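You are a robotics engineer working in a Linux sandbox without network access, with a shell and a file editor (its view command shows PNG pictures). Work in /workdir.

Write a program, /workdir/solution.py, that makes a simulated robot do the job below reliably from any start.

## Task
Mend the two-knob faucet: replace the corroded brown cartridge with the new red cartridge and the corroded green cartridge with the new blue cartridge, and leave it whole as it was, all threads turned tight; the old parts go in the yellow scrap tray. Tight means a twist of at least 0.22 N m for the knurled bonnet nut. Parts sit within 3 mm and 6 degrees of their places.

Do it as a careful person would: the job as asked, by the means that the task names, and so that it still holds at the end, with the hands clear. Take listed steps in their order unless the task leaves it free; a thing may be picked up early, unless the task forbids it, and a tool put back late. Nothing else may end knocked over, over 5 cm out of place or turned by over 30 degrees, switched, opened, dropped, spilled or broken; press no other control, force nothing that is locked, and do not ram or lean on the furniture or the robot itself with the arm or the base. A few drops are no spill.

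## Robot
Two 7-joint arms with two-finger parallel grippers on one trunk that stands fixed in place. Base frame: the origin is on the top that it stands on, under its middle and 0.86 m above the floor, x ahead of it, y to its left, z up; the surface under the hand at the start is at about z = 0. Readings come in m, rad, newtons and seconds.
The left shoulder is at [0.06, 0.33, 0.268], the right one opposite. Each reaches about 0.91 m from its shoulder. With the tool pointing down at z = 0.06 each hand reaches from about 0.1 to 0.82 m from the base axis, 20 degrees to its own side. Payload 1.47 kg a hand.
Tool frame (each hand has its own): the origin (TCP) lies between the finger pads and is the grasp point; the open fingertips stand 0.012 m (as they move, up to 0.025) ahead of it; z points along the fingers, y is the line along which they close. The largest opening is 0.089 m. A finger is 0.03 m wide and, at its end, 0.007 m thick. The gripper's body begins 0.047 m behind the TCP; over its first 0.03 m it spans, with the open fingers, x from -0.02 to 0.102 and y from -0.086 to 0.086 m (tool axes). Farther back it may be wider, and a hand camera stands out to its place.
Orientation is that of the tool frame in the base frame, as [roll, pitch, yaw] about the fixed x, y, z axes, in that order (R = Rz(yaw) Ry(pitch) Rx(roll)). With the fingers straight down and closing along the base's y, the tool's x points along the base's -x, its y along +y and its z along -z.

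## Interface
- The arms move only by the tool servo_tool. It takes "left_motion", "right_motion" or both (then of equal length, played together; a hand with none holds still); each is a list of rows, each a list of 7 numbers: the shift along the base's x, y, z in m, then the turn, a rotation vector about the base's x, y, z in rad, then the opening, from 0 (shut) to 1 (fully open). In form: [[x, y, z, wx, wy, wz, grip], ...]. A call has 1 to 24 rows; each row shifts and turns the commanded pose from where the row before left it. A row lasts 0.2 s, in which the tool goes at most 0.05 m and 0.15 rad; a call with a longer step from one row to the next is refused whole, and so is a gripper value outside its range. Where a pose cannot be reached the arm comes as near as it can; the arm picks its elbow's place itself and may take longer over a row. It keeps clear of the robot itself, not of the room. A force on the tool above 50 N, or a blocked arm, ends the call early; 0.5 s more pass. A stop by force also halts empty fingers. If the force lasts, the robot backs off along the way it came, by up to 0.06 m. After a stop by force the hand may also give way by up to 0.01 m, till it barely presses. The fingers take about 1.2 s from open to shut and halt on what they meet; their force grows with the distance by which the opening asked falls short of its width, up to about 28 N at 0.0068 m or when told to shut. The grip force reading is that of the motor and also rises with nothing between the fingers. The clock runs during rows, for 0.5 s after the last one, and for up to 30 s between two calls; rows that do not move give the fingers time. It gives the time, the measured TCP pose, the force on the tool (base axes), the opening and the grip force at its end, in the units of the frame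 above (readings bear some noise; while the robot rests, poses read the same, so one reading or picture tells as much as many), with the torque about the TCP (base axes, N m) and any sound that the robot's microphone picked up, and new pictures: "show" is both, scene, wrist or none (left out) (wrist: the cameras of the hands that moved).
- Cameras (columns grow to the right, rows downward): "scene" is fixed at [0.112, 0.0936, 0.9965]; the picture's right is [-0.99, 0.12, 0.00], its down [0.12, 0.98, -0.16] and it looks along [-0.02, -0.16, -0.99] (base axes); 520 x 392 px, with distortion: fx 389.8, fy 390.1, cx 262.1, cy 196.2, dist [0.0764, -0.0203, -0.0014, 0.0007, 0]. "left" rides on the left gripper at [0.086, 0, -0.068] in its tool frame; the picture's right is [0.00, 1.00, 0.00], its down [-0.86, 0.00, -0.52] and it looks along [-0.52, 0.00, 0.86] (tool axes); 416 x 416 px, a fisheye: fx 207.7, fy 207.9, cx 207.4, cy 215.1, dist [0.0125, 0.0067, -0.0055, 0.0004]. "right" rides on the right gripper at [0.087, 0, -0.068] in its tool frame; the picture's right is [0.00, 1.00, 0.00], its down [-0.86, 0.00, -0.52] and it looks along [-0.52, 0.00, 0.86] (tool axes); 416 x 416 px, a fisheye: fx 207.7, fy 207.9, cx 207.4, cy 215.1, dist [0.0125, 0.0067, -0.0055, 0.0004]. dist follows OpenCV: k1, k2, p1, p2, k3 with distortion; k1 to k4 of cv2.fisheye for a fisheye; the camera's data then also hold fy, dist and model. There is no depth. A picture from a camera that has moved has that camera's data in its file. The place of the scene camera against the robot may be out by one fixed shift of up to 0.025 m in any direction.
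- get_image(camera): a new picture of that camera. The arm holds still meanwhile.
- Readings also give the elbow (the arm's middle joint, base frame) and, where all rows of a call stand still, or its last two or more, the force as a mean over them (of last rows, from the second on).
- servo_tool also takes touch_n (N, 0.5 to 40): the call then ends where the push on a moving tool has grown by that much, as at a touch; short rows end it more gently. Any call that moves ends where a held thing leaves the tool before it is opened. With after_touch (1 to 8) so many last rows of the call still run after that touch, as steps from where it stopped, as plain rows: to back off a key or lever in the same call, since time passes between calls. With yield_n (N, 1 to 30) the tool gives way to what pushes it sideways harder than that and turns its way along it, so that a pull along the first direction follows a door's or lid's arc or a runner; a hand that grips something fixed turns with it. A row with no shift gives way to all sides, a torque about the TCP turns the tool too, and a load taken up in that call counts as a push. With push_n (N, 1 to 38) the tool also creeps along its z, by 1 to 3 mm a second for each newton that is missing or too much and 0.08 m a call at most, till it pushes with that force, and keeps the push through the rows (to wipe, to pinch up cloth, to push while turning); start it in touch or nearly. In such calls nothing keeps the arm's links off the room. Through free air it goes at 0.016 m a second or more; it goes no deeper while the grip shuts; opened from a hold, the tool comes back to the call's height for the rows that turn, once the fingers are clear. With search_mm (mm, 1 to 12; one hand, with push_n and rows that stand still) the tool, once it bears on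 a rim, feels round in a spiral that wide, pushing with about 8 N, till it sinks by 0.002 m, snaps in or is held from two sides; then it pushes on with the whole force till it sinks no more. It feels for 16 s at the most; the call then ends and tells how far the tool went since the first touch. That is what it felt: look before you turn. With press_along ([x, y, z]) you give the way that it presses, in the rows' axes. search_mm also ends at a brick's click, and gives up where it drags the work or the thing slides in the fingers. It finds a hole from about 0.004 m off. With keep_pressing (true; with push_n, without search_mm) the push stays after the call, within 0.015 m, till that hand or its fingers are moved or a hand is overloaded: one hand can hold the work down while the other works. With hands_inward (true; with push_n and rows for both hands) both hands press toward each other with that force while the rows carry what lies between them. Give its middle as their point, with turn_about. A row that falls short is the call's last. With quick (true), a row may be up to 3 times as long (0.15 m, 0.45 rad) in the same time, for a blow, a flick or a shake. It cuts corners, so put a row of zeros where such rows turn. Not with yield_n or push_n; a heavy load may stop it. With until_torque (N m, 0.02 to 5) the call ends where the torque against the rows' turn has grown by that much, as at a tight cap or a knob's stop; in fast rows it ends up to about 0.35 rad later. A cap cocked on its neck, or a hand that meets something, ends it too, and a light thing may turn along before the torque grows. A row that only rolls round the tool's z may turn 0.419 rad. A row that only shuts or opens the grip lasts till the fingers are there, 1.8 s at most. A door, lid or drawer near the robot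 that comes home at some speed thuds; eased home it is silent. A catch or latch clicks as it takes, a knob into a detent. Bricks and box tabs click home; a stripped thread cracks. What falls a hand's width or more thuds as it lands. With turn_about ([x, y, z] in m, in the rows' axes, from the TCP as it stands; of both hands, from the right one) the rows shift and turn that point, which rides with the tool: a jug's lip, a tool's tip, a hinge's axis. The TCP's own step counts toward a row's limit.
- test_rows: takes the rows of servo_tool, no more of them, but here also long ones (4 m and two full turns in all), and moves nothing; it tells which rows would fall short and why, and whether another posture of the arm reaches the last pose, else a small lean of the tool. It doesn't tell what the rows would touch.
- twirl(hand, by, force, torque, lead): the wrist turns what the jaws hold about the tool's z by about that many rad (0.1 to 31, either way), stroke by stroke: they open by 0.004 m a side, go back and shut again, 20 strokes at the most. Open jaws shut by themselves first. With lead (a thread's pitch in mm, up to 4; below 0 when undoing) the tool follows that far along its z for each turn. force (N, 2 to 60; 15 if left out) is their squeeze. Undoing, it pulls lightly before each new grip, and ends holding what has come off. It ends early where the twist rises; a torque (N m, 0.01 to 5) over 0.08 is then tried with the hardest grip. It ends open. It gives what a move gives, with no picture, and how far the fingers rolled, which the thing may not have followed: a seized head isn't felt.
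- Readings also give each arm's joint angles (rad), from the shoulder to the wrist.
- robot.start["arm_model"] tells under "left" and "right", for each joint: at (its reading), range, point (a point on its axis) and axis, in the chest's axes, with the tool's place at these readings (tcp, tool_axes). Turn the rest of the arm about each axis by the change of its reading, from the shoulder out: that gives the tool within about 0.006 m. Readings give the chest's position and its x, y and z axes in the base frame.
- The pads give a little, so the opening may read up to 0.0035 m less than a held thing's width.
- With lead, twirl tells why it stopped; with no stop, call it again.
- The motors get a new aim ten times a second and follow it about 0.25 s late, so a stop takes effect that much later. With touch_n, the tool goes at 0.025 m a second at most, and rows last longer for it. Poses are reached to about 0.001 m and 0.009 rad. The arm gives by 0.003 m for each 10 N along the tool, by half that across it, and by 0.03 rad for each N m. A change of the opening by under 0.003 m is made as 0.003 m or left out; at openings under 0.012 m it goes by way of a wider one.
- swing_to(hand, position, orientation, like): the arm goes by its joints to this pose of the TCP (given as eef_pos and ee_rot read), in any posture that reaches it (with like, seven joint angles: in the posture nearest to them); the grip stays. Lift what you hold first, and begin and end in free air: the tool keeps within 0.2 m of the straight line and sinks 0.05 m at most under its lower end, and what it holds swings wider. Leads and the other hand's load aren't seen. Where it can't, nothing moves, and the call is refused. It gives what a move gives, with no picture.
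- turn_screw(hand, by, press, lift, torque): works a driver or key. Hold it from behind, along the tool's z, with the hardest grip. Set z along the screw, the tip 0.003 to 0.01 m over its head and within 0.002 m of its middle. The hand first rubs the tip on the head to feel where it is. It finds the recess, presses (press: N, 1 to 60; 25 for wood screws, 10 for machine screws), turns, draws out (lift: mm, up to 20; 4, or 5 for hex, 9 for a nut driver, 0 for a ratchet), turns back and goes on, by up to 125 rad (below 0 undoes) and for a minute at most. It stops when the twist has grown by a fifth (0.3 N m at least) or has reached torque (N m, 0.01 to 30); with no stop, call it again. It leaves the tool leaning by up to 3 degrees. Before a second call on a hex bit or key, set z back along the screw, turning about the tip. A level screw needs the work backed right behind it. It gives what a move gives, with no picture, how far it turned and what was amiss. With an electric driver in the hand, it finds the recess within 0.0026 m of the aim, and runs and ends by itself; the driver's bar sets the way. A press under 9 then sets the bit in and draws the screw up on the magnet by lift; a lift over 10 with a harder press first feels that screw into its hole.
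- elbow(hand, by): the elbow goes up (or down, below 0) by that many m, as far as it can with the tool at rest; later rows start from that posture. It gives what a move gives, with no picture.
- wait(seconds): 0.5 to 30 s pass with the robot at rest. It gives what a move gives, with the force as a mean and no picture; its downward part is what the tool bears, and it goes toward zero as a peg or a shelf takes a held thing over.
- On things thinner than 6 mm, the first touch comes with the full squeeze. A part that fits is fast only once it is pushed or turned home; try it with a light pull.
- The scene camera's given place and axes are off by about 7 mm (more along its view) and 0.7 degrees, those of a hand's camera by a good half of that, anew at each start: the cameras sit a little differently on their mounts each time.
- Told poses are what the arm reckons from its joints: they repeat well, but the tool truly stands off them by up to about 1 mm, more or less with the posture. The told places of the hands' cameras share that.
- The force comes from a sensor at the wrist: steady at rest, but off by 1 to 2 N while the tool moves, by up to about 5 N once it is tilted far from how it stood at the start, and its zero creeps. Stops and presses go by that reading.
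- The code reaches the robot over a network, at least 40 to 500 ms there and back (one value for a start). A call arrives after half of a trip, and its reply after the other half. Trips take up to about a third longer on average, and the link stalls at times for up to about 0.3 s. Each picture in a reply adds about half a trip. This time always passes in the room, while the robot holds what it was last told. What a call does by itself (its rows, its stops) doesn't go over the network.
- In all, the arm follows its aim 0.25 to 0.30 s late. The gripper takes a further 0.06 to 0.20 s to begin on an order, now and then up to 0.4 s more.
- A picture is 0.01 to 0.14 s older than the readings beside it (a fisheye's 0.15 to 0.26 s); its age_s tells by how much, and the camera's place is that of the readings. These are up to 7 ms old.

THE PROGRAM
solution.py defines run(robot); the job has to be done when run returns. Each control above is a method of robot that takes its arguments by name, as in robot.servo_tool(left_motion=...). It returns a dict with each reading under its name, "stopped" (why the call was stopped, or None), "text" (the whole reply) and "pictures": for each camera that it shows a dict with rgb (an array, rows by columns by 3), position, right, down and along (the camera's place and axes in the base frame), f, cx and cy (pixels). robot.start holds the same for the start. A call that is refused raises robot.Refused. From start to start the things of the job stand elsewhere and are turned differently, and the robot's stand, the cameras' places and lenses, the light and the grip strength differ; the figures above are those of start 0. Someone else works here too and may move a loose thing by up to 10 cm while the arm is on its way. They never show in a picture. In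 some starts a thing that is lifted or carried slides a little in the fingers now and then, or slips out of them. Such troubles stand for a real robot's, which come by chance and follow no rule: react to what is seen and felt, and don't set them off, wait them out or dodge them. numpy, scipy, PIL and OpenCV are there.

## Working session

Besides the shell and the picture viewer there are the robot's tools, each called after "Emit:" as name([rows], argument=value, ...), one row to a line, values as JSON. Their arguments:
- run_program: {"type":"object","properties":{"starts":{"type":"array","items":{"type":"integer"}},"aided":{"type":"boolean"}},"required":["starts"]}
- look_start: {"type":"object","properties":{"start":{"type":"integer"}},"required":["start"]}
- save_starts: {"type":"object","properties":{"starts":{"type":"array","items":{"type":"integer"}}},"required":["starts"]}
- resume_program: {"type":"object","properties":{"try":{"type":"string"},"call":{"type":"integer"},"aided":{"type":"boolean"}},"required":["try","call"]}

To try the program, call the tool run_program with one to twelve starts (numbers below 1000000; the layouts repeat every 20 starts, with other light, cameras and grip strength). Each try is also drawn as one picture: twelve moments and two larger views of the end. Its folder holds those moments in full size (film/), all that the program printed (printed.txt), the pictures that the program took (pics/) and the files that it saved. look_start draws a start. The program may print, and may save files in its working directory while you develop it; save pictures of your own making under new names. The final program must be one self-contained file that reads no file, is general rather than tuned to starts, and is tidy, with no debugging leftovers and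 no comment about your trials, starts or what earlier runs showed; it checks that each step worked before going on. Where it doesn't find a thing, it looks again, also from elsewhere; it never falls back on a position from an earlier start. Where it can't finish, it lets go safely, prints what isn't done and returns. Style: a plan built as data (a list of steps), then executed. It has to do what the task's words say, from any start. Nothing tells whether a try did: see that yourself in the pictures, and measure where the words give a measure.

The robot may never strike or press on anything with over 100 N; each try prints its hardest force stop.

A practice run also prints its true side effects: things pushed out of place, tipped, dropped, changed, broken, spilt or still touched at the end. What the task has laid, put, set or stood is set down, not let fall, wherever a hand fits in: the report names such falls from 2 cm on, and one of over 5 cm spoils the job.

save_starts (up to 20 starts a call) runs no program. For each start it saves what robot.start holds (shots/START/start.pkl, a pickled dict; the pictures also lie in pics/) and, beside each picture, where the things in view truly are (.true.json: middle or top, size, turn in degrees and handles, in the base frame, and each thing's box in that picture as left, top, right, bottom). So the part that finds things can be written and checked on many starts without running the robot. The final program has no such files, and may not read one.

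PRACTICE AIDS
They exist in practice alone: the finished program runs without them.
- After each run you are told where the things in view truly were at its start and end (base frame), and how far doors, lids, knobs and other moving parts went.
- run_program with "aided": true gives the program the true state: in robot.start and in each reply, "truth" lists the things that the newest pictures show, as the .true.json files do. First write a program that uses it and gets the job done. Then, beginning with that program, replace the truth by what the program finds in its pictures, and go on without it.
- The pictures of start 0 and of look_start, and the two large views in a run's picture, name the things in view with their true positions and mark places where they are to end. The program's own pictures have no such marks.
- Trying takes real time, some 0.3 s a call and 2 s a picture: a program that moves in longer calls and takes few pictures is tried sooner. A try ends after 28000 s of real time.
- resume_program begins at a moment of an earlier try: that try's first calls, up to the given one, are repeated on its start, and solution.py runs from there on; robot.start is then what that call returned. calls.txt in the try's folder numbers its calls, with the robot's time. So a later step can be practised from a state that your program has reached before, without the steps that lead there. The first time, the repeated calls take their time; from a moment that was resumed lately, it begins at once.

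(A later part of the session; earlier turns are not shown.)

Emit:
run_program(starts=[21,22,25,27,29,32,34,36,37,39], aided=true)

```text
start 21: the program ran to its end; ended at 122 s after 97 calls; force stops 0; side effects: none; picture: runs/016_start21/film.png
truly, at the start (base frame, m): new red cartridge middle [0.185, -0.2, 0.03], turned -44.0 degrees; new blue cartridge middle [0.147, -0.135, 0.01], turned 90.0 degrees; chrome spout cover middle [0.301, 0.07, 0.096], turned -90.0 degrees; red faucet knob middle [0.335, 0.121, 0.106], turned -90.0 degrees; blue faucet knob middle [0.335, 0.019, 0.106], turned -90.0 degrees; scrap top [0.345, 0.278, 0.016], turned -90.0 degrees; yellow scrap tray middle [0.345, 0.278, 0.023], turned -90.0 degrees; shaker start key middle [0.46, 0.115, 0.035], slid to -0.0 (shut 0.0, open 0.003); shaker cradle middle [0.505, 0.098, 0.049], turned to -0.0 degrees (shut 0.0, open 8.0); faucet body middle [0.335, 0.07, 0.045], turned -90.0 degrees; battery charger middle [0.543, 0.25, 0.024], turned -90.0 degrees; nail lamp timer key middle [0.498, 0.488, 0.086], slid to -0.0 (shut 0.0, open 0.003); brush washer key middle [0.46, -0.07, 0.038], slid to -0.0 (shut 0.0, open 0.003); polish shaker middle [0.498, 0.09, 0.03], turned -90.0 degrees; rechargeable battery middle [0.536, 0.054, 0.058], turned 0.0 degrees; gel nail swatch middle [0.272, 0.41, 0.004], turned 0.0 degrees
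truly, at the end (base frame, m): new red cartridge middle [0.185, -0.2, 0.03], turned -44.0 degrees; new blue cartridge middle [0.147, -0.135, 0.01], turned 90.0 degrees; chrome spout cover middle [0.301, 0.07, 0.096], turned -90.0 degrees; red faucet knob middle [0.335, 0.121, 0.106], turned -90.0 degrees; blue faucet knob middle [0.335, 0.019, 0.106], turned -90.0 degrees; scrap top [0.345, 0.278, 0.016], turned -90.0 degrees; nail lamp timer key middle [0.498, 0.488, 0.086], slid to -0.0 (shut 0.0, open 0.003); yellow scrap tray middle [0.345, 0.278, 0.023], turned -90.0 degrees; nail lamp middle [0.483, 0.46, 0.042], turned -90.0 degrees; battery charger middle [0.543, 0.25, 0.024], turned -90.0 degrees; gel nail swatch middle [0.272, 0.41, 0.004], turned 0.0 degrees; battery charger plug middle [0.726, 0.27, 0.192], turned -90.0 degrees; shaker start key middle [0.46, 0.115, 0.035], slid to -0.0 (shut 0.0, open 0.003); gel nail swatch middle [0.272, 0.47, 0.004], turned 0.0 degrees; shaker cradle middle [0.505, 0.098, 0.049], turned to -0.0 degrees (shut 0.0, open 8.0); battery charger cord middle [0.682, 0.263, 0.059]
truly, parts that move: shaker start key slides from 0 (shut) to 3 (open) mm: -0 at the start, -0 to -0 on the way, -0 at the end; shaker cradle turns from 0 (shut) to 8 (open) degrees: -0 at the start, -0 to -0 on the way, -0 at the end; nail lamp timer key slides from 0 (shut) to 3 (open) mm: -0 at the start, -0 to -0 on the way, -0 at the end; brush washer key slides from 0 (shut) to 3 (open) mm: -0 at the start, -0 to -0 on the way, -0 at the end; charger switch turns from 0 (shut) to 50 (open) degrees: -0 at the start, -0 to -0 on the way, -0 at the end; wax warmer lid turns from 0 (shut) to 105 (open) degrees: -0 at the start, -0 to -0 on the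 way, -0 at the end; wax warmer dial turns from 0 (shut) to 200 (open) degrees: 0 at the start, 0 to 0 on the way, 0 at the end; flosser switch turns from 0 (shut) to 50 (open) degrees: -0 at the start, -0 to -0 on the way, -0 at the end

start 22: the program ran to its end; ended at 117 s after 97 calls; force stops 0; side effects: none; picture: runs/016_start22/film.png
truly, at the start (base frame, m): new red cartridge middle [0.223, -0.198, 0.042], turned 151.0 degrees; new blue cartridge middle [0.13, -0.163, 0.03], turned 102.0 degrees; chrome spout cover middle [0.251, 0.07, 0.096], turned -90.0 degrees; red faucet knob middle [0.285, 0.121, 0.106], turned -90.0 degrees; blue faucet knob middle [0.285, 0.019, 0.106], turned -90.0 degrees; scrap top [0.259, 0.217, 0.016], turned -7.0 degrees; gauze box middle [0.577, 0.036, 0.543], turned -98.0 degrees; brush washer key middle [0.41, -0.07, 0.038], slid to -0.0 (shut 0.0, open 0.003); charger switch middle [0.465, 0.29, 0.027], turned to -0.0 degrees (shut 0.0, open 50.0); battery charger plug middle [0.676, 0.27, 0.192], turned -90.0 degrees; brush washer plug middle [0.676, 0.21, 0.192], turned -90.0 degrees; brush washer middle [0.463, -0.09, 0.073], turned -90.0 degrees; shaker start key middle [0.41, 0.115, 0.035], slid to -0.0 (shut 0.0, open 0.003); shaker cradle middle [0.455, 0.098, 0.049], turned to -0.0 degrees (shut 0.0, open 8.0); rechargeable battery middle [0.486, 0.054, 0.058], turned 0.0 degrees; battery charger middle [0.493, 0.25, 0.024], turned -90.0 degrees
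truly, at the end (base frame, m): new red cartridge middle [0.223, -0.198, 0.042], turned 151.0 degrees; new blue cartridge middle [0.13, -0.163, 0.03], turned 102.0 degrees; chrome spout cover middle [0.251, 0.07, 0.096], turned -90.0 degrees; red faucet knob middle [0.285, 0.121, 0.106], turned -90.0 degrees; blue faucet knob middle [0.285, 0.019, 0.106], turned -90.0 degrees; scrap top [0.259, 0.217, 0.016], turned -7.0 degrees; nail lamp timer key middle [0.448, 0.488, 0.086], slid to -0.0 (shut 0.0, open 0.003); charger switch middle [0.465, 0.29, 0.027], turned to -0.0 degrees (shut 0.0, open 50.0); nail lamp middle [0.433, 0.46, 0.042], turned -90.0 degrees; battery charger plug middle [0.676, 0.27, 0.192], turned -90.0 degrees; battery charger middle [0.493, 0.25, 0.024], turned -90.0 degrees; brush washer plug middle [0.676, 0.21, 0.192], turned -90.0 degrees; battery charger cord middle [0.632, 0.263, 0.059]; yellow scrap tray middle [0.259, 0.217, 0.023], turned -7.0 degrees; shaker start key middle [0.41, 0.115, 0.035], slid to -0.0 (shut 0.0, open 0.003); shaker cradle middle [0.455, 0.098, 0.049], turned to -0.0 degrees (shut 0.0, open 8.0)
truly, parts that move: brush washer key slides from 0 (shut) to 3 (open) mm: -0 at the start, -0 to -0 on the way, -0 at the end; charger switch turns from 0 (shut) to 50 (open) degrees: -0 at the start, -0 to -0 on the way, -0 at the end; shaker start key slides from 0 (shut) to 3 (open) mm: -0 at the start, -0 to -0 on the way, -0 at the end; shaker cradle turns from 0 (shut) to 8 (open) degrees: -0 at the start, -0 to -0 on the way, -0 at the end; nail lamp timer key slides from 0 (shut) to 3 (open) mm: -0 at the start, -0 to -0 on the way, -0 at the end; wax warmer lid turns from 0 (shut) to 105 (open) degrees: -0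 at the start, -0 to -0 on the way, -0 at the end; wax warmer dial turns from 0 (shut) to 200 (open) degrees: 0 at the start, 0 to 0 on the way, 0 at the end; flosser switch turns from 0 (shut) to 50 (open) degrees: -0 at the start, -0 to -0 on the way, -0 at the end

start 25: the program ran to its end; ended at 99 s after 95 calls; force stops 1, the hardest at 197 N; side effects: none; picture: runs/016_start25/film.png
truly, at the start (base frame, m): new red cartridge middle [0.243, -0.296, 0.01], turned 8.0 degrees; new blue cartridge middle [0.22, -0.14, 0.042], turned -144.0 degrees; chrome spout cover middle [0.251, 0.02, 0.096], turned -90.0 degrees; red faucet knob middle [0.285, 0.071, 0.106], turned -90.0 degrees; blue faucet knob middle [0.285, -0.031, 0.106], turned -90.0 degrees; scrap top [0.161, 0.01, 0.016], turned 6.0 degrees; brush washer plug middle [0.676, 0.16, 0.192], turned -90.0 degrees; shaker cradle middle [0.455, 0.048, 0.049], turned to -0.0 degrees (shut 0.0, open 8.0); battery charger plug middle [0.676, 0.22, 0.192], turned -90.0 degrees; brush washer key middle [0.41, -0.12, 0.038], slid to -0.0 (shut 0.0, open 0.003); shaker start key middle [0.41, 0.065, 0.035], slid to -0.0 (shut 0.0, open 0.003); charger switch middle [0.465, 0.24, 0.027], turned to -0.0 degrees (shut 0.0, open 50.0); brush washer middle [0.463, -0.14, 0.073], turned -90.0 degrees; rechargeable battery middle [0.486, 0.004, 0.058], turned 0.0 degrees; toothbrush dock plug middle [0.676, -0.24, 0.192], turned -90.0 degrees; battery charger middle [0.493, 0.2, 0.024], turned -90.0 degrees
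truly, at the end (base frame, m): new red cartridge middle [0.243, -0.296, 0.01], turned 8.0 degrees; new blue cartridge middle [0.22, -0.14, 0.042], turned -144.0 degrees; chrome spout cover middle [0.251, 0.02, 0.096], turned -90.0 degrees; red faucet knob middle [0.285, 0.071, 0.106], turned -90.0 degrees; blue faucet knob middle [0.285, -0.031, 0.106], turned -90.0 degrees; scrap top [0.161, 0.01, 0.016], turned 6.0 degrees; shaker cradle middle [0.455, 0.048, 0.049], turned to -0.0 degrees (shut 0.0, open 8.0); shaker start key middle [0.41, 0.065, 0.035], slid to -0.0 (shut 0.0, open 0.003); rechargeable battery middle [0.486, 0.004, 0.058], turned 0.0 degrees; faucet body middle [0.285, 0.02, 0.045], turned -90.0 degrees; polish shaker middle [0.448, 0.04, 0.03], turned -90.0 degrees; charger switch middle [0.465, 0.24, 0.027], turned to -0.0 degrees (shut 0.0, open 50.0); filling jug middle [0.257, 0.679, 0.063], turned 100.0 degrees; battery charger middle [0.493, 0.2, 0.024], turned -90.0 degrees; faucet repair board middle [0.245, 0.02, 0.02], turned -90.0 degrees; wax warmer lid middle [0.5, 0.64, 0.12], turned to -0.0 degrees (shut 0.0, open 105.0)
truly, parts that move: shaker cradle turns from 0 (shut) to 8 (open) degrees: -0 at the start, -0 to -0 on the way, -0 at the end; brush washer key slides from 0 (shut) to 3 (open) mm: -0 at the start, -0 to -0 on the way, -0 at the end; shaker start key slides from 0 (shut) to 3 (open) mm: -0 at the start, -0 to -0 on the way, -0 at the end; charger switch turns from 0 (shut) to 50 (open) degrees: -0 at the start, -0 to -0 on the way, -0 at the end; wax warmer lid turns from 0 (shut) to 105 (open) degrees: -0 at the start, -0 to -0 on the way, -0 at the end; nail lamp timer key slides from 0 (shut) to 3 (open)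 mm: -0 at the start, -0 to -0 on the way, -0 at the end; wax warmer dial turns from 0 (shut) to 200 (open) degrees: 0 at the start, 0 to 0 on the way, 0 at the end; flosser switch turns from 0 (shut) to 50 (open) degrees: -0 at the start, -0 to -0 on the way, -0 at the end
Traceback (most recent call last):
  File "solution.py", line 634, in run
    try: job(robot)
         ~~~^^^^^^^
  File "solution.py", line 651, in job
    v=b.look(vec(x,y+b.faucet.pos[1]*0.5,0.27)); keep(v,[a for a in b.arms if not a.resting][0],'sweep')
  File "solution.py", line 625, in look
    return self.reach(options).arm.view()
           ~~~~~~~~~~^^^^^^^^^
  File "solution.py", line 604, in reach
    self.rest(self.other(arm))
    ~~~~~~~~~^^^^^^^^^^^^^^^^^
  File "solution.py", line 618, in rest
    arm.resting = apart(arm.pos, pose.pos) < 0.02 or self.travel(arm, pose)
                                                     ~~~~~~~~~~~^^^^^^^^^^^
  File "solution.py", line 569, in travel
    self.expect_arrival(arm, arm.path(poses), goal)
    ~~~~~~~~~~~~~~~~~~~^^^^^^^^^^^^^^^^^^^^^^^^^^^^
  File "solution.py", line 576, in expect_arrival
    raise Trouble(f"the {arm.side} hand did not get through: {reply['stopped'] or 'out of reach'}")
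<run_path>.Trouble: the right hand did not get through: stopped in row 2 (right hand): the arm was blocked; the commanded pose is now the measured one

start 27: the program ran to its end; ended at 119 s after 99 calls; force stops 1, the hardest at 131 N; side effects: none; picture: runs/016_start27/film.png
truly, at the start (base frame, m): new red cartridge middle [0.1, -0.076, 0.01], turned 86.0 degrees; new blue cartridge middle [0.372, -0.193, 0.026], turned 107.0 degrees; chrome spout cover middle [0.251, -0.08, 0.096], turned -90.0 degrees; red faucet knob middle [0.285, -0.029, 0.106], turned -90.0 degrees; blue faucet knob middle [0.285, -0.131, 0.106], turned -90.0 degrees; scrap top [0.295, 0.128, 0.016], turned -90.0 degrees; shaker cradle middle [0.455, -0.052, 0.049], turned to -0.0 degrees (shut 0.0, open 8.0); shaker start key middle [0.41, -0.035, 0.035], slid to -0.0 (shut 0.0, open 0.003); rechargeable battery middle [0.486, -0.096, 0.058], turned 0.0 degrees; faucet body middle [0.285, -0.08, 0.045], turned -90.0 degrees; polish shaker middle [0.448, -0.06, 0.03], turned -90.0 degrees; yellow scrap tray middle [0.295, 0.128, 0.023], turned -90.0 degrees; battery charger middle [0.493, 0.1, 0.024], turned -90.0 degrees; brush washer plug middle [0.676, 0.06, 0.192], turned -90.0 degrees; battery charger plug middle [0.676, 0.12, 0.192], turned -90.0 degrees; brush washer key middle [0.41, -0.22, 0.038], slid to -0.0 (shut 0.0, open 0.003)
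truly, at the end (base frame, m): new red cartridge middle [0.1, -0.076, 0.01], turned 86.0 degrees; new blue cartridge middle [0.372, -0.193, 0.026], turned 107.0 degrees; chrome spout cover middle [0.251, -0.08, 0.096], turned -90.0 degrees; red faucet knob middle [0.285, -0.029, 0.106], turned -90.0 degrees; blue faucet knob middle [0.285, -0.131, 0.106], turned -90.0 degrees; scrap top [0.295, 0.128, 0.016], turned -90.0 degrees; nail lamp timer key middle [0.448, 0.338, 0.086], slid to -0.0 (shut 0.0, open 0.003); nail lamp middle [0.433, 0.31, 0.042], turned -90.0 degrees; charger switch middle [0.465, 0.14, 0.027], turned to -0.0 degrees (shut 0.0, open 50.0); battery charger plug middle [0.676, 0.12, 0.192], turned -90.0 degrees; yellow scrap tray middle [0.295, 0.128, 0.023], turned -90.0 degrees; battery charger middle [0.493, 0.1, 0.024], turned -90.0 degrees; flosser wand middle [0.421, -0.59, 0.126], turned -90.0 degrees; beaker middle [0.21, -0.57, 0.043], turned 0.0 degrees; wax warmer lid middle [0.5, 0.54, 0.12], turned to -0.0 degrees (shut 0.0, open 105.0); brush washer plug middle [0.676, 0.06, 0.192], turned -90.0 degrees
truly, parts that move: shaker cradle turns from 0 (shut) to 8 (open) degrees: -0 at the start, -0 to -0 on the way, -0 at the end; shaker start key slides from 0 (shut) to 3 (open) mm: -0 at the start, -0 to -0 on the way, -0 at the end; brush washer key slides from 0 (shut) to 3 (open) mm: -0 at the start, -0 to -0 on the way, -0 at the end; charger switch turns from 0 (shut) to 50 (open) degrees: -0 at the start, -0 to -0 on the way, -0 at the end; wax warmer lid turns from 0 (shut) to 105 (open) degrees: -0 at the start, -0 to -0 on the way, -0 at the end; wax warmer dial turns from 0 (shut) to 200 (open) degrees: 0 at the start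, 0 to 0 on the way, 0 at the end; flosser switch turns from 0 (shut) to 50 (open) degrees: -0 at the start, -0 to -0 on the way, -0 at the end; nail lamp timer key slides from 0 (shut) to 3 (open) mm: -0 at the start, -0 to -0 on the way, -0 at the end

start 29: the program ran to its end; ended at 128 s after 99 calls; force stops 0; side effects: none; picture: runs/016_start29/film.png
truly, at the start (base frame, m): new red cartridge middle [0.21, 0.012, 0.042], turned 24.0 degrees; new blue cartridge middle [0.155, -0.059, 0.01], turned -94.0 degrees; chrome spout cover middle [0.301, 0.02, 0.096], turned -90.0 degrees; red faucet knob middle [0.335, 0.071, 0.106], turned -90.0 degrees; blue faucet knob middle [0.335, -0.031, 0.106], turned -90.0 degrees; scrap top [0.345, 0.228, 0.016], turned -90.0 degrees; brush washer key middle [0.46, -0.12, 0.038], slid to -0.0 (shut 0.0, open 0.003); faucet body middle [0.335, 0.02, 0.045], turned -90.0 degrees; brush washer middle [0.513, -0.14, 0.073], turned -90.0 degrees; rechargeable battery middle [0.536, 0.004, 0.058], turned 0.0 degrees; shaker cradle middle [0.505, 0.048, 0.049], turned to -0.0 degrees (shut 0.0, open 8.0); faucet repair board middle [0.295, 0.02, 0.02], turned -90.0 degrees; shaker start key middle [0.46, 0.065, 0.035], slid to -0.0 (shut 0.0, open 0.003); polish shaker middle [0.498, 0.04, 0.03], turned -90.0 degrees; yellow scrap tray middle [0.345, 0.228, 0.023], turned -90.0 degrees; nail lamp timer key middle [0.498, 0.438, 0.086], slid to -0.0 (shut 0.0, open 0.003)
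truly, at the end (base frame, m): new red cartridge middle [0.21, 0.012, 0.042], turned 24.0 degrees; new blue cartridge middle [0.155, -0.059, 0.01], turned -94.0 degrees; chrome spout cover middle [0.301, 0.02, 0.096], turned -90.0 degrees; red faucet knob middle [0.335, 0.071, 0.106], turned -90.0 degrees; blue faucet knob middle [0.335, -0.031, 0.106], turned -90.0 degrees; scrap top [0.345, 0.228, 0.016], turned -90.0 degrees; nail lamp timer key middle [0.498, 0.438, 0.086], slid to -0.0 (shut 0.0, open 0.003); charger switch middle [0.515, 0.24, 0.027], turned to -0.0 degrees (shut 0.0, open 50.0); nail lamp middle [0.483, 0.41, 0.042], turned -90.0 degrees; yellow scrap tray middle [0.345, 0.228, 0.023], turned -90.0 degrees; battery charger middle [0.543, 0.2, 0.024], turned -90.0 degrees; gel nail swatch middle [0.272, 0.36, 0.004], turned 0.0 degrees; gel nail swatch middle [0.272, 0.42, 0.004], turned 0.0 degrees; beaker middle [0.26, -0.47, 0.043], turned 0.0 degrees; shaker start key middle [0.46, 0.065, 0.035], slid to -0.0 (shut 0.0, open 0.003); brush washer plug middle [0.726, 0.16, 0.192], turned -90.0 degrees
truly, parts that move: brush washer key slides from 0 (shut) to 3 (open) mm: -0 at the start, -0 to -0 on the way, -0 at the end; shaker cradle turns from 0 (shut) to 8 (open) degrees: -0 at the start, -0 to -0 on the way, -0 at the end; shaker start key slides from 0 (shut) to 3 (open) mm: -0 at the start, -0 to -0 on the way, -0 at the end; nail lamp timer key slides from 0 (shut) to 3 (open) mm: -0 at the start, -0 to -0 on the way, -0 at the end; charger switch turns from 0 (shut) to 50 (open) degrees: -0 at the start, -0 to -0 on the way, -0 at the end; wax warmer lid turns from 0 (shut) to 105 (open) degrees: -0 at the start, -0 to -0 on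 the way, -0 at the end; wax warmer dial turns from 0 (shut) to 200 (open) degrees: 0 at the start, 0 to 0 on the way, 0 at the end; flosser switch turns from 0 (shut) to 50 (open) degrees: -0 at the start, -0 to -0 on the way, -0 at the end

start 32: the program ran to its end; ended at 153 s after 100 calls; force stops 0; side effects: none; picture: runs/016_start32/film.png
truly, at the start (base frame, m): new red cartridge middle [0.152, -0.081, 0.01], turned 89.0 degrees; new blue cartridge middle [0.268, -0.113, 0.042], turned 142.0 degrees; chrome spout cover middle [0.301, 0.02, 0.096], turned -90.0 degrees; red faucet knob middle [0.335, 0.071, 0.106], turned -90.0 degrees; blue faucet knob middle [0.335, -0.031, 0.106], turned -90.0 degrees; scrap top [0.345, 0.228, 0.016], turned -90.0 degrees; brush washer key middle [0.46, -0.12, 0.038], slid to -0.0 (shut 0.0, open 0.003); brush washer middle [0.513, -0.14, 0.073], turned -90.0 degrees; toothbrush dock plug middle [0.726, -0.24, 0.192], turned -90.0 degrees; rechargeable battery middle [0.536, 0.004, 0.058], turned 0.0 degrees; water flosser plug middle [0.726, -0.3, 0.192], turned -90.0 degrees; shaker cradle middle [0.505, 0.048, 0.049], turned to -0.0 degrees (shut 0.0, open 8.0); faucet body middle [0.335, 0.02, 0.045], turned -90.0 degrees; toothbrush dock middle [0.59, -0.3, 0.021], turned -90.0 degrees; shaker start key middle [0.46, 0.065, 0.035], slid to -0.0 (shut 0.0, open 0.003); yellow scrap tray middle [0.345, 0.228, 0.023], turned -90.0 degrees
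truly, at the end (base frame, m): new red cartridge middle [0.152, -0.081, 0.01], turned 89.0 degrees; new blue cartridge middle [0.268, -0.113, 0.042], turned 142.0 degrees; chrome spout cover middle [0.301, 0.02, 0.096], turned -90.0 degrees; red faucet knob middle [0.335, 0.071, 0.106], turned -90.0 degrees; blue faucet knob middle [0.335, -0.031, 0.106], turned -90.0 degrees; scrap top [0.345, 0.228, 0.016], turned -90.0 degrees; nail lamp timer key middle [0.498, 0.438, 0.086], slid to -0.0 (shut 0.0, open 0.003); charger switch middle [0.515, 0.24, 0.027], turned to -0.0 degrees (shut 0.0, open 50.0); nail lamp middle [0.483, 0.41, 0.042], turned -90.0 degrees; yellow scrap tray middle [0.345, 0.228, 0.023], turned -90.0 degrees; battery charger middle [0.543, 0.2, 0.024], turned -90.0 degrees; gel nail swatch middle [0.272, 0.36, 0.004], turned 0.0 degrees; gel nail swatch middle [0.272, 0.42, 0.004], turned 0.0 degrees; beaker middle [0.26, -0.47, 0.043], turned 0.0 degrees; shaker start key middle [0.46, 0.065, 0.035], slid to -0.0 (shut 0.0, open 0.003); brush washer plug middle [0.726, 0.16, 0.192], turned -90.0 degrees
truly, parts that move: brush washer key slides from 0 (shut) to 3 (open) mm: -0 at the start, -0 to -0 on the way, -0 at the end; shaker cradle turns from 0 (shut) to 8 (open) degrees: -0 at the start, -0 to -0 on the way, -0 at the end; shaker start key slides from 0 (shut) to 3 (open) mm: -0 at the start, -0 to -0 on the way, -0 at the end; charger switch turns from 0 (shut) to 50 (open) degrees: -0 at the start, -0 to -0 on the way, -0 at the end; wax warmer lid turns from 0 (shut) to 105 (open) degrees: -0 at the start, -0 to -0 on the way, -0 at the end; wax warmer dial turns from 0 (shut) to 200 (open) degrees: 0 at the start, 0 to 0 on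 the way, 0 at the end; nail lamp timer key slides from 0 (shut) to 3 (open) mm: -0 at the start, -0 to -0 on the way, -0 at the end; flosser switch turns from 0 (shut) to 50 (open) degrees: -0 at the start, -0 to -0 on the way, -0 at the end

start 34: the program ran to its end; ended at 103 s after 97 calls; force stops 0; side effects: none; picture: runs/016_start34/film.png
truly, at the start (base frame, m): new red cartridge middle [0.341, -0.051, 0.042], turned 24.0 degrees; new blue cartridge middle [0.279, -0.176, 0.042], turned -36.0 degrees; chrome spout cover middle [0.251, -0.03, 0.096], turned -90.0 degrees; red faucet knob middle [0.285, 0.021, 0.106], turned -90.0 degrees; blue faucet knob middle [0.285, -0.081, 0.106], turned -90.0 degrees; scrap top [0.172, -0.018, 0.016], turned 9.0 degrees; shaker cradle middle [0.455, -0.002, 0.049], turned to -0.0 degrees (shut 0.0, open 8.0); shaker start key middle [0.41, 0.015, 0.035], slid to -0.0 (shut 0.0, open 0.003); brush washer key middle [0.41, -0.17, 0.038], slid to -0.0 (shut 0.0, open 0.003); rechargeable battery middle [0.486, -0.046, 0.058], turned 0.0 degrees; faucet body middle [0.285, -0.03, 0.045], turned -90.0 degrees; toothbrush dock plug middle [0.676, -0.29, 0.192], turned -90.0 degrees; brush washer middle [0.463, -0.19, 0.073], turned -90.0 degrees; brush washer plug middle [0.676, 0.11, 0.192], turned -90.0 degrees; polish shaker middle [0.448, -0.01, 0.03], turned -90.0 degrees; charger switch middle [0.465, 0.19, 0.027], turned to -0.0 degrees (shut 0.0, open 50.0)
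truly, at the end (base frame, m): new red cartridge middle [0.341, -0.051, 0.042], turned 24.0 degrees; new blue cartridge middle [0.279, -0.176, 0.042], turned -36.0 degrees; chrome spout cover middle [0.251, -0.03, 0.096], turned -90.0 degrees; red faucet knob middle [0.285, 0.021, 0.106], turned -90.0 degrees; blue faucet knob middle [0.285, -0.081, 0.106], turned -90.0 degrees; scrap top [0.172, -0.018, 0.016], turned 9.0 degrees; nail lamp timer key middle [0.448, 0.388, 0.086], slid to -0.0 (shut 0.0, open 0.003); nail lamp middle [0.433, 0.36, 0.042], turned -90.0 degrees; charger switch middle [0.465, 0.19, 0.027], turned to -0.0 degrees (shut 0.0, open 50.0); battery charger plug middle [0.676, 0.17, 0.192], turned -90.0 degrees; battery charger middle [0.493, 0.15, 0.024], turned -90.0 degrees; brush washer plug middle [0.676, 0.11, 0.192], turned -90.0 degrees; flosser wand middle [0.421, -0.54, 0.126], turned -90.0 degrees; battery charger cord middle [0.632, 0.163, 0.059]; beaker middle [0.21, -0.52, 0.043], turned 0.0 degrees; gel nail swatch middle [0.222, 0.31, 0.004], turned 0.0 degrees
truly, parts that move: shaker cradle turns from 0 (shut) to 8 (open) degrees: -0 at the start, -0 to -0 on the way, -0 at the end; shaker start key slides from 0 (shut) to 3 (open) mm: -0 at the start, -0 to -0 on the way, -0 at the end; brush washer key slides from 0 (shut) to 3 (open) mm: -0 at the start, -0 to -0 on the way, -0 at the end; charger switch turns from 0 (shut) to 50 (open) degrees: -0 at the start, -0 to -0 on the way, -0 at the end; wax warmer lid turns from 0 (shut) to 105 (open) degrees: -0 at the start, -0 to -0 on the way, -0 at the end; wax warmer dial turns from 0 (shut) to 200 (open) degrees: 0 at the start, 0 to 0 on the way, 0 at the end; flosser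 switch turns from 0 (shut) to 50 (open) degrees: -0 at the start, -0 to -0 on the way, -0 at the end; nail lamp timer key slides from 0 (shut) to 3 (open) mm: -0 at the start, -0 to -0 on the way, -0 at the end

start 36: the program ran to its end; ended at 119 s after 98 calls; force stops 0; side effects: none; picture: runs/016_start36/film.png
truly, at the start (base frame, m): new red cartridge middle [0.098, -0.141, 0.01], turned -91.0 degrees; new blue cartridge middle [0.247, -0.102, 0.042], turned -78.0 degrees; chrome spout cover middle [0.251, 0.07, 0.096], turned -90.0 degrees; red faucet knob middle [0.285, 0.121, 0.106], turned -90.0 degrees; blue faucet knob middle [0.285, 0.019, 0.106], turned -90.0 degrees; scrap top [0.295, 0.278, 0.016], turned -90.0 degrees; brush washer key middle [0.41, -0.07, 0.038], slid to -0.0 (shut 0.0, open 0.003); rechargeable battery middle [0.486, 0.054, 0.058], turned 0.0 degrees; brush washer middle [0.463, -0.09, 0.073], turned -90.0 degrees; shaker cradle middle [0.455, 0.098, 0.049], turned to -0.0 degrees (shut 0.0, open 8.0); faucet body middle [0.285, 0.07, 0.045], turned -90.0 degrees; shaker start key middle [0.41, 0.115, 0.035], slid to -0.0 (shut 0.0, open 0.003); polish shaker middle [0.448, 0.09, 0.03], turned -90.0 degrees; toothbrush dock plug middle [0.676, -0.19, 0.192], turned -90.0 degrees; faucet repair board middle [0.245, 0.07, 0.02], turned -90.0 degrees; water flosser plug middle [0.676, -0.25, 0.192], turned -90.0 degrees
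truly, at the end (base frame, m): new red cartridge middle [0.098, -0.141, 0.01], turned -91.0 degrees; new blue cartridge middle [0.247, -0.102, 0.042], turned -78.0 degrees; chrome spout cover middle [0.251, 0.07, 0.096], turned -90.0 degrees; red faucet knob middle [0.285, 0.121, 0.106], turned -90.0 degrees; blue faucet knob middle [0.285, 0.019, 0.106], turned -90.0 degrees; scrap top [0.295, 0.278, 0.016], turned -90.0 degrees; nail lamp timer key middle [0.448, 0.488, 0.086], slid to -0.0 (shut 0.0, open 0.003); nail lamp middle [0.433, 0.46, 0.042], turned -90.0 degrees; battery charger plug middle [0.676, 0.27, 0.192], turned -90.0 degrees; battery charger middle [0.493, 0.25, 0.024], turned -90.0 degrees; yellow scrap tray middle [0.295, 0.278, 0.023], turned -90.0 degrees; brush washer plug middle [0.676, 0.21, 0.192], turned -90.0 degrees; battery charger cord middle [0.632, 0.263, 0.059]; shaker start key middle [0.41, 0.115, 0.035], slid to -0.0 (shut 0.0, open 0.003); shaker cradle middle [0.455, 0.098, 0.049], turned to -0.0 degrees (shut 0.0, open 8.0); gel nail swatch middle [0.222, 0.41, 0.004], turned 0.0 degrees
truly, parts that move: brush washer key slides from 0 (shut) to 3 (open) mm: -0 at the start, -0 to -0 on the way, -0 at the end; shaker cradle turns from 0 (shut) to 8 (open) degrees: -0 at the start, -0 to -0 on the way, -0 at the end; shaker start key slides from 0 (shut) to 3 (open) mm: -0 at the start, -0 to -0 on the way, -0 at the end; charger switch turns from 0 (shut) to 50 (open) degrees: -0 at the start, -0 to -0 on the way, -0 at the end; nail lamp timer key slides from 0 (shut) to 3 (open) mm: -0 at the start, -0 to -0 on the way, -0 at the end; wax warmer lid turns from 0 (shut) to 105 (open) degrees: -0 at the start, -0 to -0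 on the way, -0 at the end; wax warmer dial turns from 0 (shut) to 200 (open) degrees: 0 at the start, 0 to 0 on the way, 0 at the end; flosser switch turns from 0 (shut) to 50 (open) degrees: -0 at the start, -0 to -0 on the way, -0 at the end

start 37: the program ran to its end; ended at 114 s after 100 calls; force stops 1, the hardest at 184 N; side effects: none; picture: runs/016_start37/film.png
truly, at the start (base frame, m): new red cartridge middle [0.134, -0.009, 0.03], turned 24.0 degrees; new blue cartridge middle [0.307, -0.136, 0.042], turned -127.0 degrees; chrome spout cover middle [0.251, 0.07, 0.096], turned -90.0 degrees; red faucet knob middle [0.285, 0.121, 0.106], turned -90.0 degrees; blue faucet knob middle [0.285, 0.019, 0.106], turned -90.0 degrees; scrap top [0.295, 0.278, 0.016], turned -90.0 degrees; rechargeable battery middle [0.486, 0.054, 0.058], turned 0.0 degrees; brush washer key middle [0.41, -0.07, 0.038], slid to -0.0 (shut 0.0, open 0.003); shaker cradle middle [0.455, 0.098, 0.049], turned to -0.0 degrees (shut 0.0, open 8.0); brush washer middle [0.463, -0.09, 0.073], turned -90.0 degrees; toothbrush dock plug middle [0.676, -0.19, 0.192], turned -90.0 degrees; shaker start key middle [0.41, 0.115, 0.035], slid to -0.0 (shut 0.0, open 0.003); polish shaker middle [0.448, 0.09, 0.03], turned -90.0 degrees; faucet body middle [0.285, 0.07, 0.045], turned -90.0 degrees; brush washer cord middle [0.625, 0.086, 0.036]; water flosser plug middle [0.676, -0.25, 0.192], turned -90.0 degrees
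truly, at the end (base frame, m): new red cartridge middle [0.134, -0.009, 0.03], turned 24.0 degrees; new blue cartridge middle [0.307, -0.136, 0.042], turned -127.0 degrees; chrome spout cover middle [0.251, 0.07, 0.096], turned -90.0 degrees; red faucet knob middle [0.285, 0.121, 0.106], turned -90.0 degrees; blue faucet knob middle [0.285, 0.019, 0.106], turned -90.0 degrees; scrap top [0.295, 0.278, 0.016], turned -90.0 degrees; nail lamp timer key middle [0.448, 0.488, 0.086], slid to -0.0 (shut 0.0, open 0.003); charger switch middle [0.465, 0.29, 0.027], turned to -0.0 degrees (shut 0.0, open 50.0); nail lamp middle [0.433, 0.46, 0.042], turned -90.0 degrees; battery charger plug middle [0.676, 0.27, 0.192], turned -90.0 degrees; battery charger middle [0.493, 0.25, 0.024], turned -90.0 degrees; yellow scrap tray middle [0.295, 0.278, 0.023], turned -90.0 degrees; brush washer plug middle [0.676, 0.21, 0.192], turned -90.0 degrees; battery charger cord middle [0.632, 0.263, 0.059]; shaker start key middle [0.41, 0.115, 0.035], slid to -0.0 (shut 0.0, open 0.003); shaker cradle middle [0.455, 0.098, 0.049], turned to -0.0 degrees (shut 0.0, open 8.0)
truly, parts that move: brush washer key slides from 0 (shut) to 3 (open) mm: -0 at the start, -0 to -0 on the way, -0 at the end; shaker cradle turns from 0 (shut) to 8 (open) degrees: -0 at the start, -0 to -0 on the way, -0 at the end; shaker start key slides from 0 (shut) to 3 (open) mm: -0 at the start, -0 to -0 on the way, -0 at the end; nail lamp timer key slides from 0 (shut) to 3 (open) mm: -0 at the start, -0 to -0 on the way, -0 at the end; charger switch turns from 0 (shut) to 50 (open) degrees: -0 at the start, -0 to -0 on the way, -0 at the end; wax warmer lid turns from 0 (shut) to 105 (open) degrees: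 -0 at the start, -0 to -0 on the way, -0 at the end; wax warmer dial turns from 0 (shut) to 200 (open) degrees: 0 at the start, 0 to 0 on the way, 0 at the end; flosser switch turns from 0 (shut) to 50 (open) degrees: -0 at the start, -0 to -0 on the way, -0 at the end

start 39: the program ran to its end; ended at 124 s after 99 calls; force stops 1, the hardest at 97 N; side effects: none; picture: runs/016_start39/film.png
truly, at the start (base frame, m): new red cartridge middle [0.232, -0.183, 0.042], turned 150.0 degrees; new blue cartridge middle [0.356, -0.031, 0.03], turned -156.0 degrees; chrome spout cover middle [0.251, 0.02, 0.096], turned -90.0 degrees; red faucet knob middle [0.285, 0.071, 0.106], turned -90.0 degrees; blue faucet knob middle [0.285, -0.031, 0.106], turned -90.0 degrees; scrap top [0.295, 0.228, 0.016], turned -90.0 degrees; brush washer key middle [0.41, -0.12, 0.038], slid to -0.0 (shut 0.0, open 0.003); brush washer middle [0.463, -0.14, 0.073], turned -90.0 degrees; shaker start key middle [0.41, 0.065, 0.035], slid to -0.0 (shut 0.0, open 0.003); yellow scrap tray middle [0.295, 0.228, 0.023], turned -90.0 degrees; shaker cradle middle [0.455, 0.048, 0.049], turned to -0.0 degrees (shut 0.0, open 8.0); charger switch middle [0.465, 0.24, 0.027], turned to -0.0 degrees (shut 0.0, open 50.0); faucet body middle [0.285, 0.02, 0.045], turned -90.0 degrees; rechargeable battery middle [0.486, 0.004, 0.058], turned 0.0 degrees; battery charger middle [0.493, 0.2, 0.024], turned -90.0 degrees; brush washer plug middle [0.676, 0.16, 0.192], turned -90.0 degrees
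truly, at the end (base frame, m): new red cartridge middle [0.232, -0.183, 0.042], turned 150.0 degrees; new blue cartridge middle [0.356, -0.031, 0.03], turned -156.0 degrees; chrome spout cover middle [0.251, 0.02, 0.096], turned -90.0 degrees; red faucet knob middle [0.285, 0.071, 0.106], turned -90.0 degrees; blue faucet knob middle [0.285, -0.031, 0.106], turned -90.0 degrees; scrap top [0.295, 0.228, 0.016], turned -90.0 degrees; nail lamp timer key middle [0.448, 0.438, 0.086], slid to -0.0 (shut 0.0, open 0.003); charger switch middle [0.465, 0.24, 0.027], turned to -0.0 degrees (shut 0.0, open 50.0); nail lamp middle [0.433, 0.41, 0.042], turned -90.0 degrees; battery charger plug middle [0.676, 0.22, 0.192], turned -90.0 degrees; battery charger middle [0.493, 0.2, 0.024], turned -90.0 degrees; yellow scrap tray middle [0.295, 0.228, 0.023], turned -90.0 degrees; brush washer plug middle [0.676, 0.16, 0.192], turned -90.0 degrees; battery charger cord middle [0.632, 0.213, 0.059]; flosser wand middle [0.421, -0.49, 0.126], turned -90.0 degrees; gel nail swatch middle [0.222, 0.36, 0.004], turned 0.0 degrees
truly, parts that move: brush washer key slides from 0 (shut) to 3 (open) mm: -0 at the start, -0 to -0 on the way, -0 at the end; shaker start key slides from 0 (shut) to 3 (open) mm: -0 at the start, -0 to -0 on the way, -0 at the end; shaker cradle turns from 0 (shut) to 8 (open) degrees: -0 at the start, -0 to -0 on the way, -0 at the end; charger switch turns from 0 (shut) to 50 (open) degrees: -0 at the start, -0 to -0 on the way, -0 at the end; wax warmer lid turns from 0 (shut) to 105 (open) degrees: -0 at the start, -0 to -0 on the way, -0 at the end; nail lamp timer key slides from 0 (shut) to 3 (open) mm: -0 at the start, -0 to -0 on the way, -0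 at the end; wax warmer dial turns from 0 (shut) to 200 (open) degrees: 0 at the start, 0 to 0 on the way, 0 at the end; flosser switch turns from 0 (shut) to 50 (open) degrees: -0 at the start, -0 to -0 on the way, -0 at the end
```

```bash
cd /workdir && for s in 25 27 37 39; do echo == $s; grep -n -i -B3 -A2 "stop\|block" runs/016_start$s/calls.txt | cut -c1-260 | head -30; done; cut -c1-150 runs/016_start25/log.txt | head -30
```

```text
== 25
== 27
== 37
== 39
start right 0.0 [ 0.409 -0.216  0.289] [ 1.37 -0.61 -0.82  2.22 -0.44  1.39 -2.41] 0.4
start left 0.0 [0.437 0.152 0.288] [ 0.7  -0.21 -0.23  2.09 -0.05  1.26 -2.66] 0.4
cal left 13.6 [0.284 0.02  0.299] [ 0.23 -0.4   0.6   2.16  0.23  1.33  2.3 ] 0.5
cal left 16.4 [0.284 0.07  0.189] [ 0.24 -0.46  0.58  2.53  0.29  1.03  2.18] 0.6
cal left 23.9 [0.284 0.02  0.299] [ 0.76 -0.34  0.16  2.17  0.05  1.3  -0.68] 0.7
cal left 26.8 [ 0.284 -0.031  0.189] [ 0.77 -0.11  0.24  2.27  0.03  0.97 -0.58] 0.7
cal left 31.4 [ 0.284 -0.031  0.189] [ 0.84 -0.11  0.17  2.28  0.03  0.97 -2.15] 0.8
cal left 34.2 [0.284 0.071 0.189] [ 0.83 -0.39  0.03  2.54  0.02  0.99 -2.3 ] 0.8
cal left 37.0 [0.284 0.02  0.299] [ 0.85 -0.33  0.08  2.17  0.03  1.3  -2.22] 0.9
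cal right 48.1 [0.285 0.021 0.3  ] [ 0.92 -0.21  0.08  2.06  0.02  1.29  2.56] 1.0
cal right 50.9 [ 0.285 -0.031  0.19 ] [ 0.92 -0.28  0.01  2.44  0.    0.98  2.5 ] 1.0
cal right 58.3 [0.285 0.02  0.3  ] [ 1.31 -0.22 -0.28  2.06 -0.06  1.3  -0.51] 1.1
cal right 61.1 [0.284 0.071 0.191] [ 1.3   0.   -0.24  2.15  0.    0.99 -0.51] 1.1
cal right 65.8 [0.285 0.072 0.19 ] [ 1.24  0.01 -0.18  2.14  0.01  0.99 -2.08] 1.2
cal right 68.5 [ 0.285 -0.031  0.19 ] [ 1.25 -0.29 -0.31  2.44 -0.1   0.98 -2.13] 1.3
cal right 71.4 [0.285 0.02  0.3  ] [ 1.27 -0.22 -0.25  2.06 -0.05  1.3  -2.09] 1.3
sweep right 75.5 [ 0.42 -0.29  0.27] [ 0.92 -0.52 -0.67  2.29 -0.33  1.28 -2.21] 1.5
sweep right 78.5 [ 0.26  -0.291  0.27 ] [ 0.75 -1.09 -0.34  2.65 -0.3   1.56 -2.02] 1.6
sweep right 81.9 [ 0.26  -0.09   0.271] [ 1.13 -0.59 -0.21  2.44 -0.12  1.28 -2.15] 1.7
sweep right 85.0 [ 0.42  -0.091  0.271] [ 1.07 -0.17 -0.45  2.08 -0.07  1.22 -2.49] 1.7
sweep right 88.2 [0.42 0.11 0.27] [ 1.19  0.34 -0.37  1.51  0.13  1.32 -2.34] 1.8
sweep right 91.3 [0.26  0.109 0.271] [ 1.36  0.02 -0.22  1.9   0.01  1.23 -2.  ] 1.9
sweep right 94.7 [0.26  0.309 0.271] [ 1.33  0.87 -0.18  0.65  0.14  1.64 -1.92] 1.9
Traceback (most recent call last):
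  File "solution.py", line 634, in run
    try: job(robot)
         ~~~^^^^^^^
  File "solution.py", line 651, in job
    v=b.look(vec(x,y+b.faucet.pos[1]*0.5,0.27)); keep(v,[a for a in b.arms if not a.resting][0],'sweep')
  File "solution.py", line 625, in look
```

View /workdir/runs/016_start25/film.png

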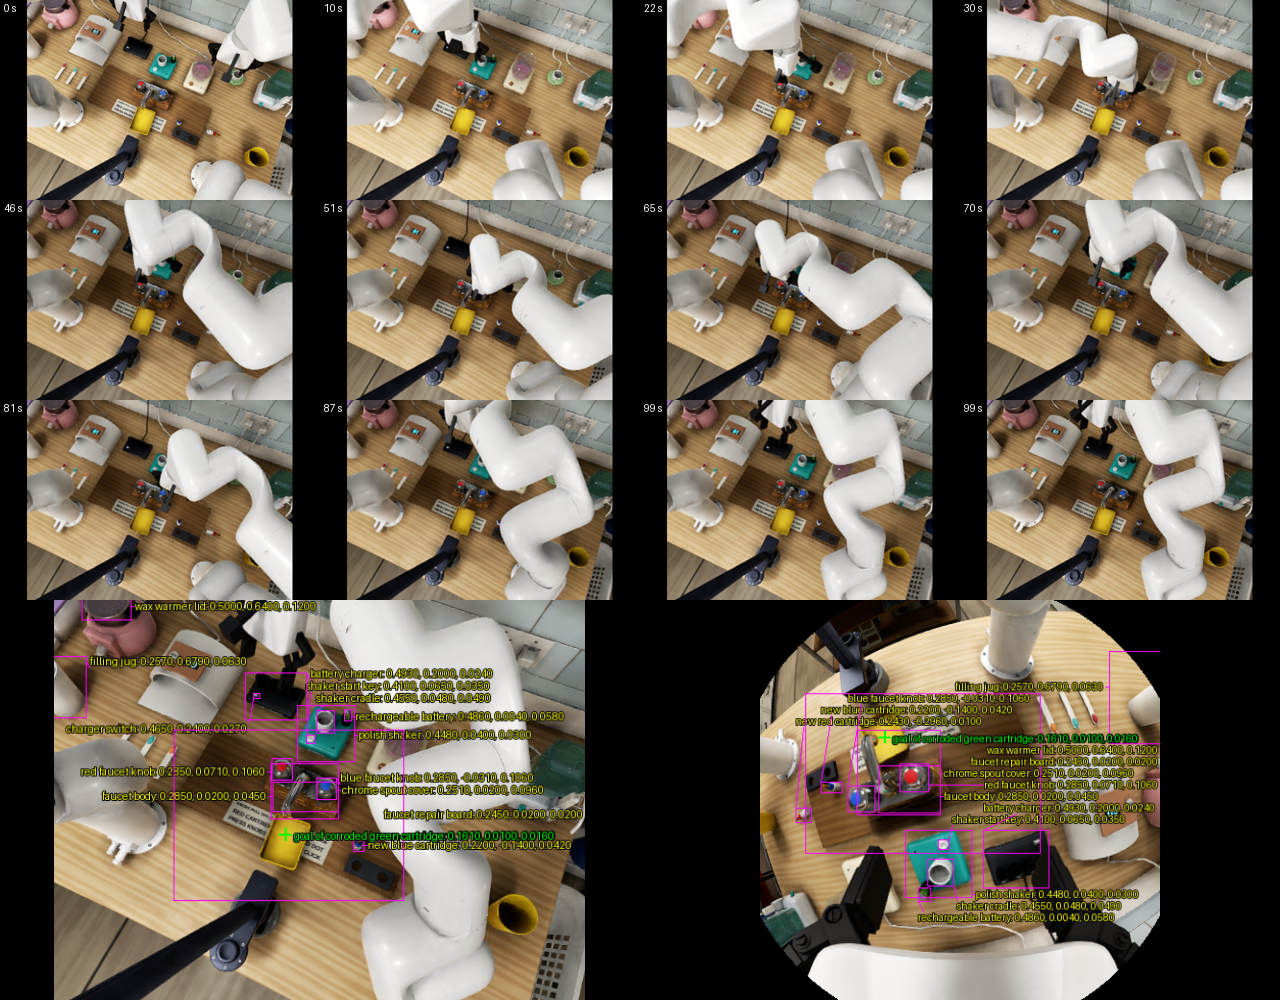

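```bash
cd /workdir && tail -8 runs/016_start25/calls.txt | cut -c1-330; for s in 27 37 39; do echo == $s; grep -n -A2 swing runs/016_start$s/calls.txt | cut -c1-120 | tail -22; done; python3 - <<'E'
import json,glob
seen={}
for n in range(20):
    F=None
    L=[]
    for f in glob.glob(f'/workdir/shots/{n}/pics/*.true.json'):
        d=json.load(open(f)); d=d if isinstance(d,list) else d['things']; L+=d
    k=[t for t in L if t['name']=='red faucet knob'][0]['centre']; F=(k[0],k[1]-0.051)
    for t in L:
        c=t.get('centre') or t.get('top')
        if c and 'cartridge' not in t['name']:
            seen.setdefault(t['name'],set()).add((round(c[0]-F[0],2),round(c[1]-F[1],2),round(c[2],2),str(t.get('size')),str(t.get('foot_top_z'))))
for k,v in seen.items(): print(k,sorted(v)[:3],len(v))
E
```

```text
88 91.4 s test_rows
89 93.6 s servo_tool
90 94.7 s wait
91 94.7 s get_image
92 95.9 s servo_tool
93 97.7 s swing_to
94 97.8 s test_rows
95 98.7 s servo_tool
== 27
1:1 3.3 s swing_to
2-2 3.5 s test_rows
3-3 9.0 s servo_tool
--
32:32 43.6 s swing_to
33:33 49.5 s swing_to
34-34 49.7 s test_rows
35-35 51.0 s servo_tool
--
92:92 109.2 s swing_to
93-93 109.3 s test_rows
94-94 112.8 s servo_tool
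95:95 115.7 s swing_to
96-96 115.8 s test_rows
97-97 117.1 s servo_tool
== 37
2:2 2.2 s swing_to
3-3 2.4 s test_rows
4-4 6.0 s servo_tool
--
35:35 43.5 s swing_to
36:36 49.3 s swing_to
37-37 49.4 s test_rows
38-38 50.7 s servo_tool
--
91:91 102.2 s swing_to
92:92 108.2 s swing_to
93-93 108.3 s test_rows
94-94 109.5 s servo_tool
== 39
1:1 3.1 s swing_to
2-2 3.3 s test_rows
3-3 8.9 s servo_tool
--
32:32 44.5 s swing_to
33:33 50.8 s swing_to
34-34 51.0 s test_rows
35-35 52.3 s servo_tool
--
92:92 113.7 s swing_to
93-93 113.9 s test_rows
94-94 118.7 s servo_tool
95:95 120.7 s swing_to
96-96 120.9 s test_rows
97-97 122.3 s servo_tool
chrome spout cover [(-0.03, 0.0, 0.1, '[0.156, 0.123, 0.104]', '[0.044, 0.148]')] 1
red faucet knob [(0.0, 0.05, 0.11, '[0.041, 0.041, 0.032]', '[0.09, 0.122]')] 1
blue faucet knob [(0.0, -0.05, 0.11, '[0.041, 0.041, 0.032]', '[0.09, 0.122]')] 1
scrap [(-0.12, -0.01, 0.02, '[0.104, 0.079]', 'None'), (-0.11, 0.01, 0.02, '[0.104, 0.079]', 'None'), (-0.03, 0.15, 0.02, '[0.104, 0.079]', 'None')] 4
yellow scrap tray [(-0.03, 0.15, 0.02, '[0.11, 0.085, 0.022]', '[0.012, 0.034]'), (0.01, 0.21, 0.02, '[0.11, 0.085, 0.022]', '[0.012, 0.034]')] 2
shaker start key [(0.12, 0.04, 0.04, 'None', 'None'), (0.12, 0.05, 0.04, 'None', 'None')] 2
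shaker cradle [(0.17, 0.03, 0.05, 'None', 'None')] 1
faucet body [(0.0, 0.0, 0.04, '[0.16, 0.058, 0.062]', '[0.014, 0.076]')] 1
brush washer key [(0.12, -0.14, 0.04, 'None', 'None')] 1
battery charger [(0.21, 0.18, 0.02, '[0.132, 0.085, 0.047]', '[0.0, 0.047]')] 1
rechargeable battery [(0.2, -0.02, 0.06, '[0.014, 0.014, 0.048]', '[0.034, 0.083]')] 1
brush washer plug [(0.39, 0.14, 0.19, '[0.028, 0.04, 0.028]', '[0.172, 0.212]')] 1
battery charger plug [(0.39, 0.2, 0.19, '[0.028, 0.04, 0.028]', '[0.172, 0.212]')] 1
polish shaker [(0.16, 0.02, 0.03, '[0.11, 0.115, 0.059]', '[0.0, 0.059]')] 1
brush washer [(0.18, -0.16, 0.07, '[0.11, 0.145, 0.145]', '[0.0, 0.145]')] 1
toothbrush dock plug [(0.39, -0.26, 0.19, '[0.028, 0.04, 0.028]', '[0.172, 0.212]')] 1
water flosser plug [(0.39, -0.32, 0.19, '[0.028, 0.04, 0.028]', '[0.172, 0.212]')] 1
charger switch [(0.18, 0.22, 0.03, 'None', 'None')] 1
faucet repair board [(-0.04, -0.0, 0.02, '[0.54, 0.2, 0.04]', '[0.0, 0.04]')] 1
nail lamp timer key [(0.16, 0.42, 0.09, 'None', 'None')] 1
gel nail swatch [(-0.06, 0.34, 0.0, '[0.093, 0.016, 0.008]', '[0.0, 0.008]')] 1
flosser wand [(0.14, -0.51, 0.13, '[0.019, 0.097, 0.122]', '[0.065, 0.187]')] 1
flosser switch [(0.16, -0.46, 0.04, 'None', 'None')] 1
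toothbrush dock [(0.26, -0.32, 0.02, '[0.08, 0.08, 0.042]', '[0.0, 0.042]')] 1
toothbrush dock cord [(0.36, -0.28, 0.06, 'None', 'None')] 1
water flosser [(0.22, -0.48, 0.09, '[0.11, 0.108, 0.175]', '[0.0, 0.175]')] 1
nail lamp [(0.15, 0.39, 0.04, '[0.192, 0.205, 0.083]', '[0.0, 0.083]')] 1
water flosser cord [(0.35, -0.38, 0.05, 'None', 'None')] 1
battery charger cord [(0.35, 0.19, 0.06, 'None', 'None')] 1
```

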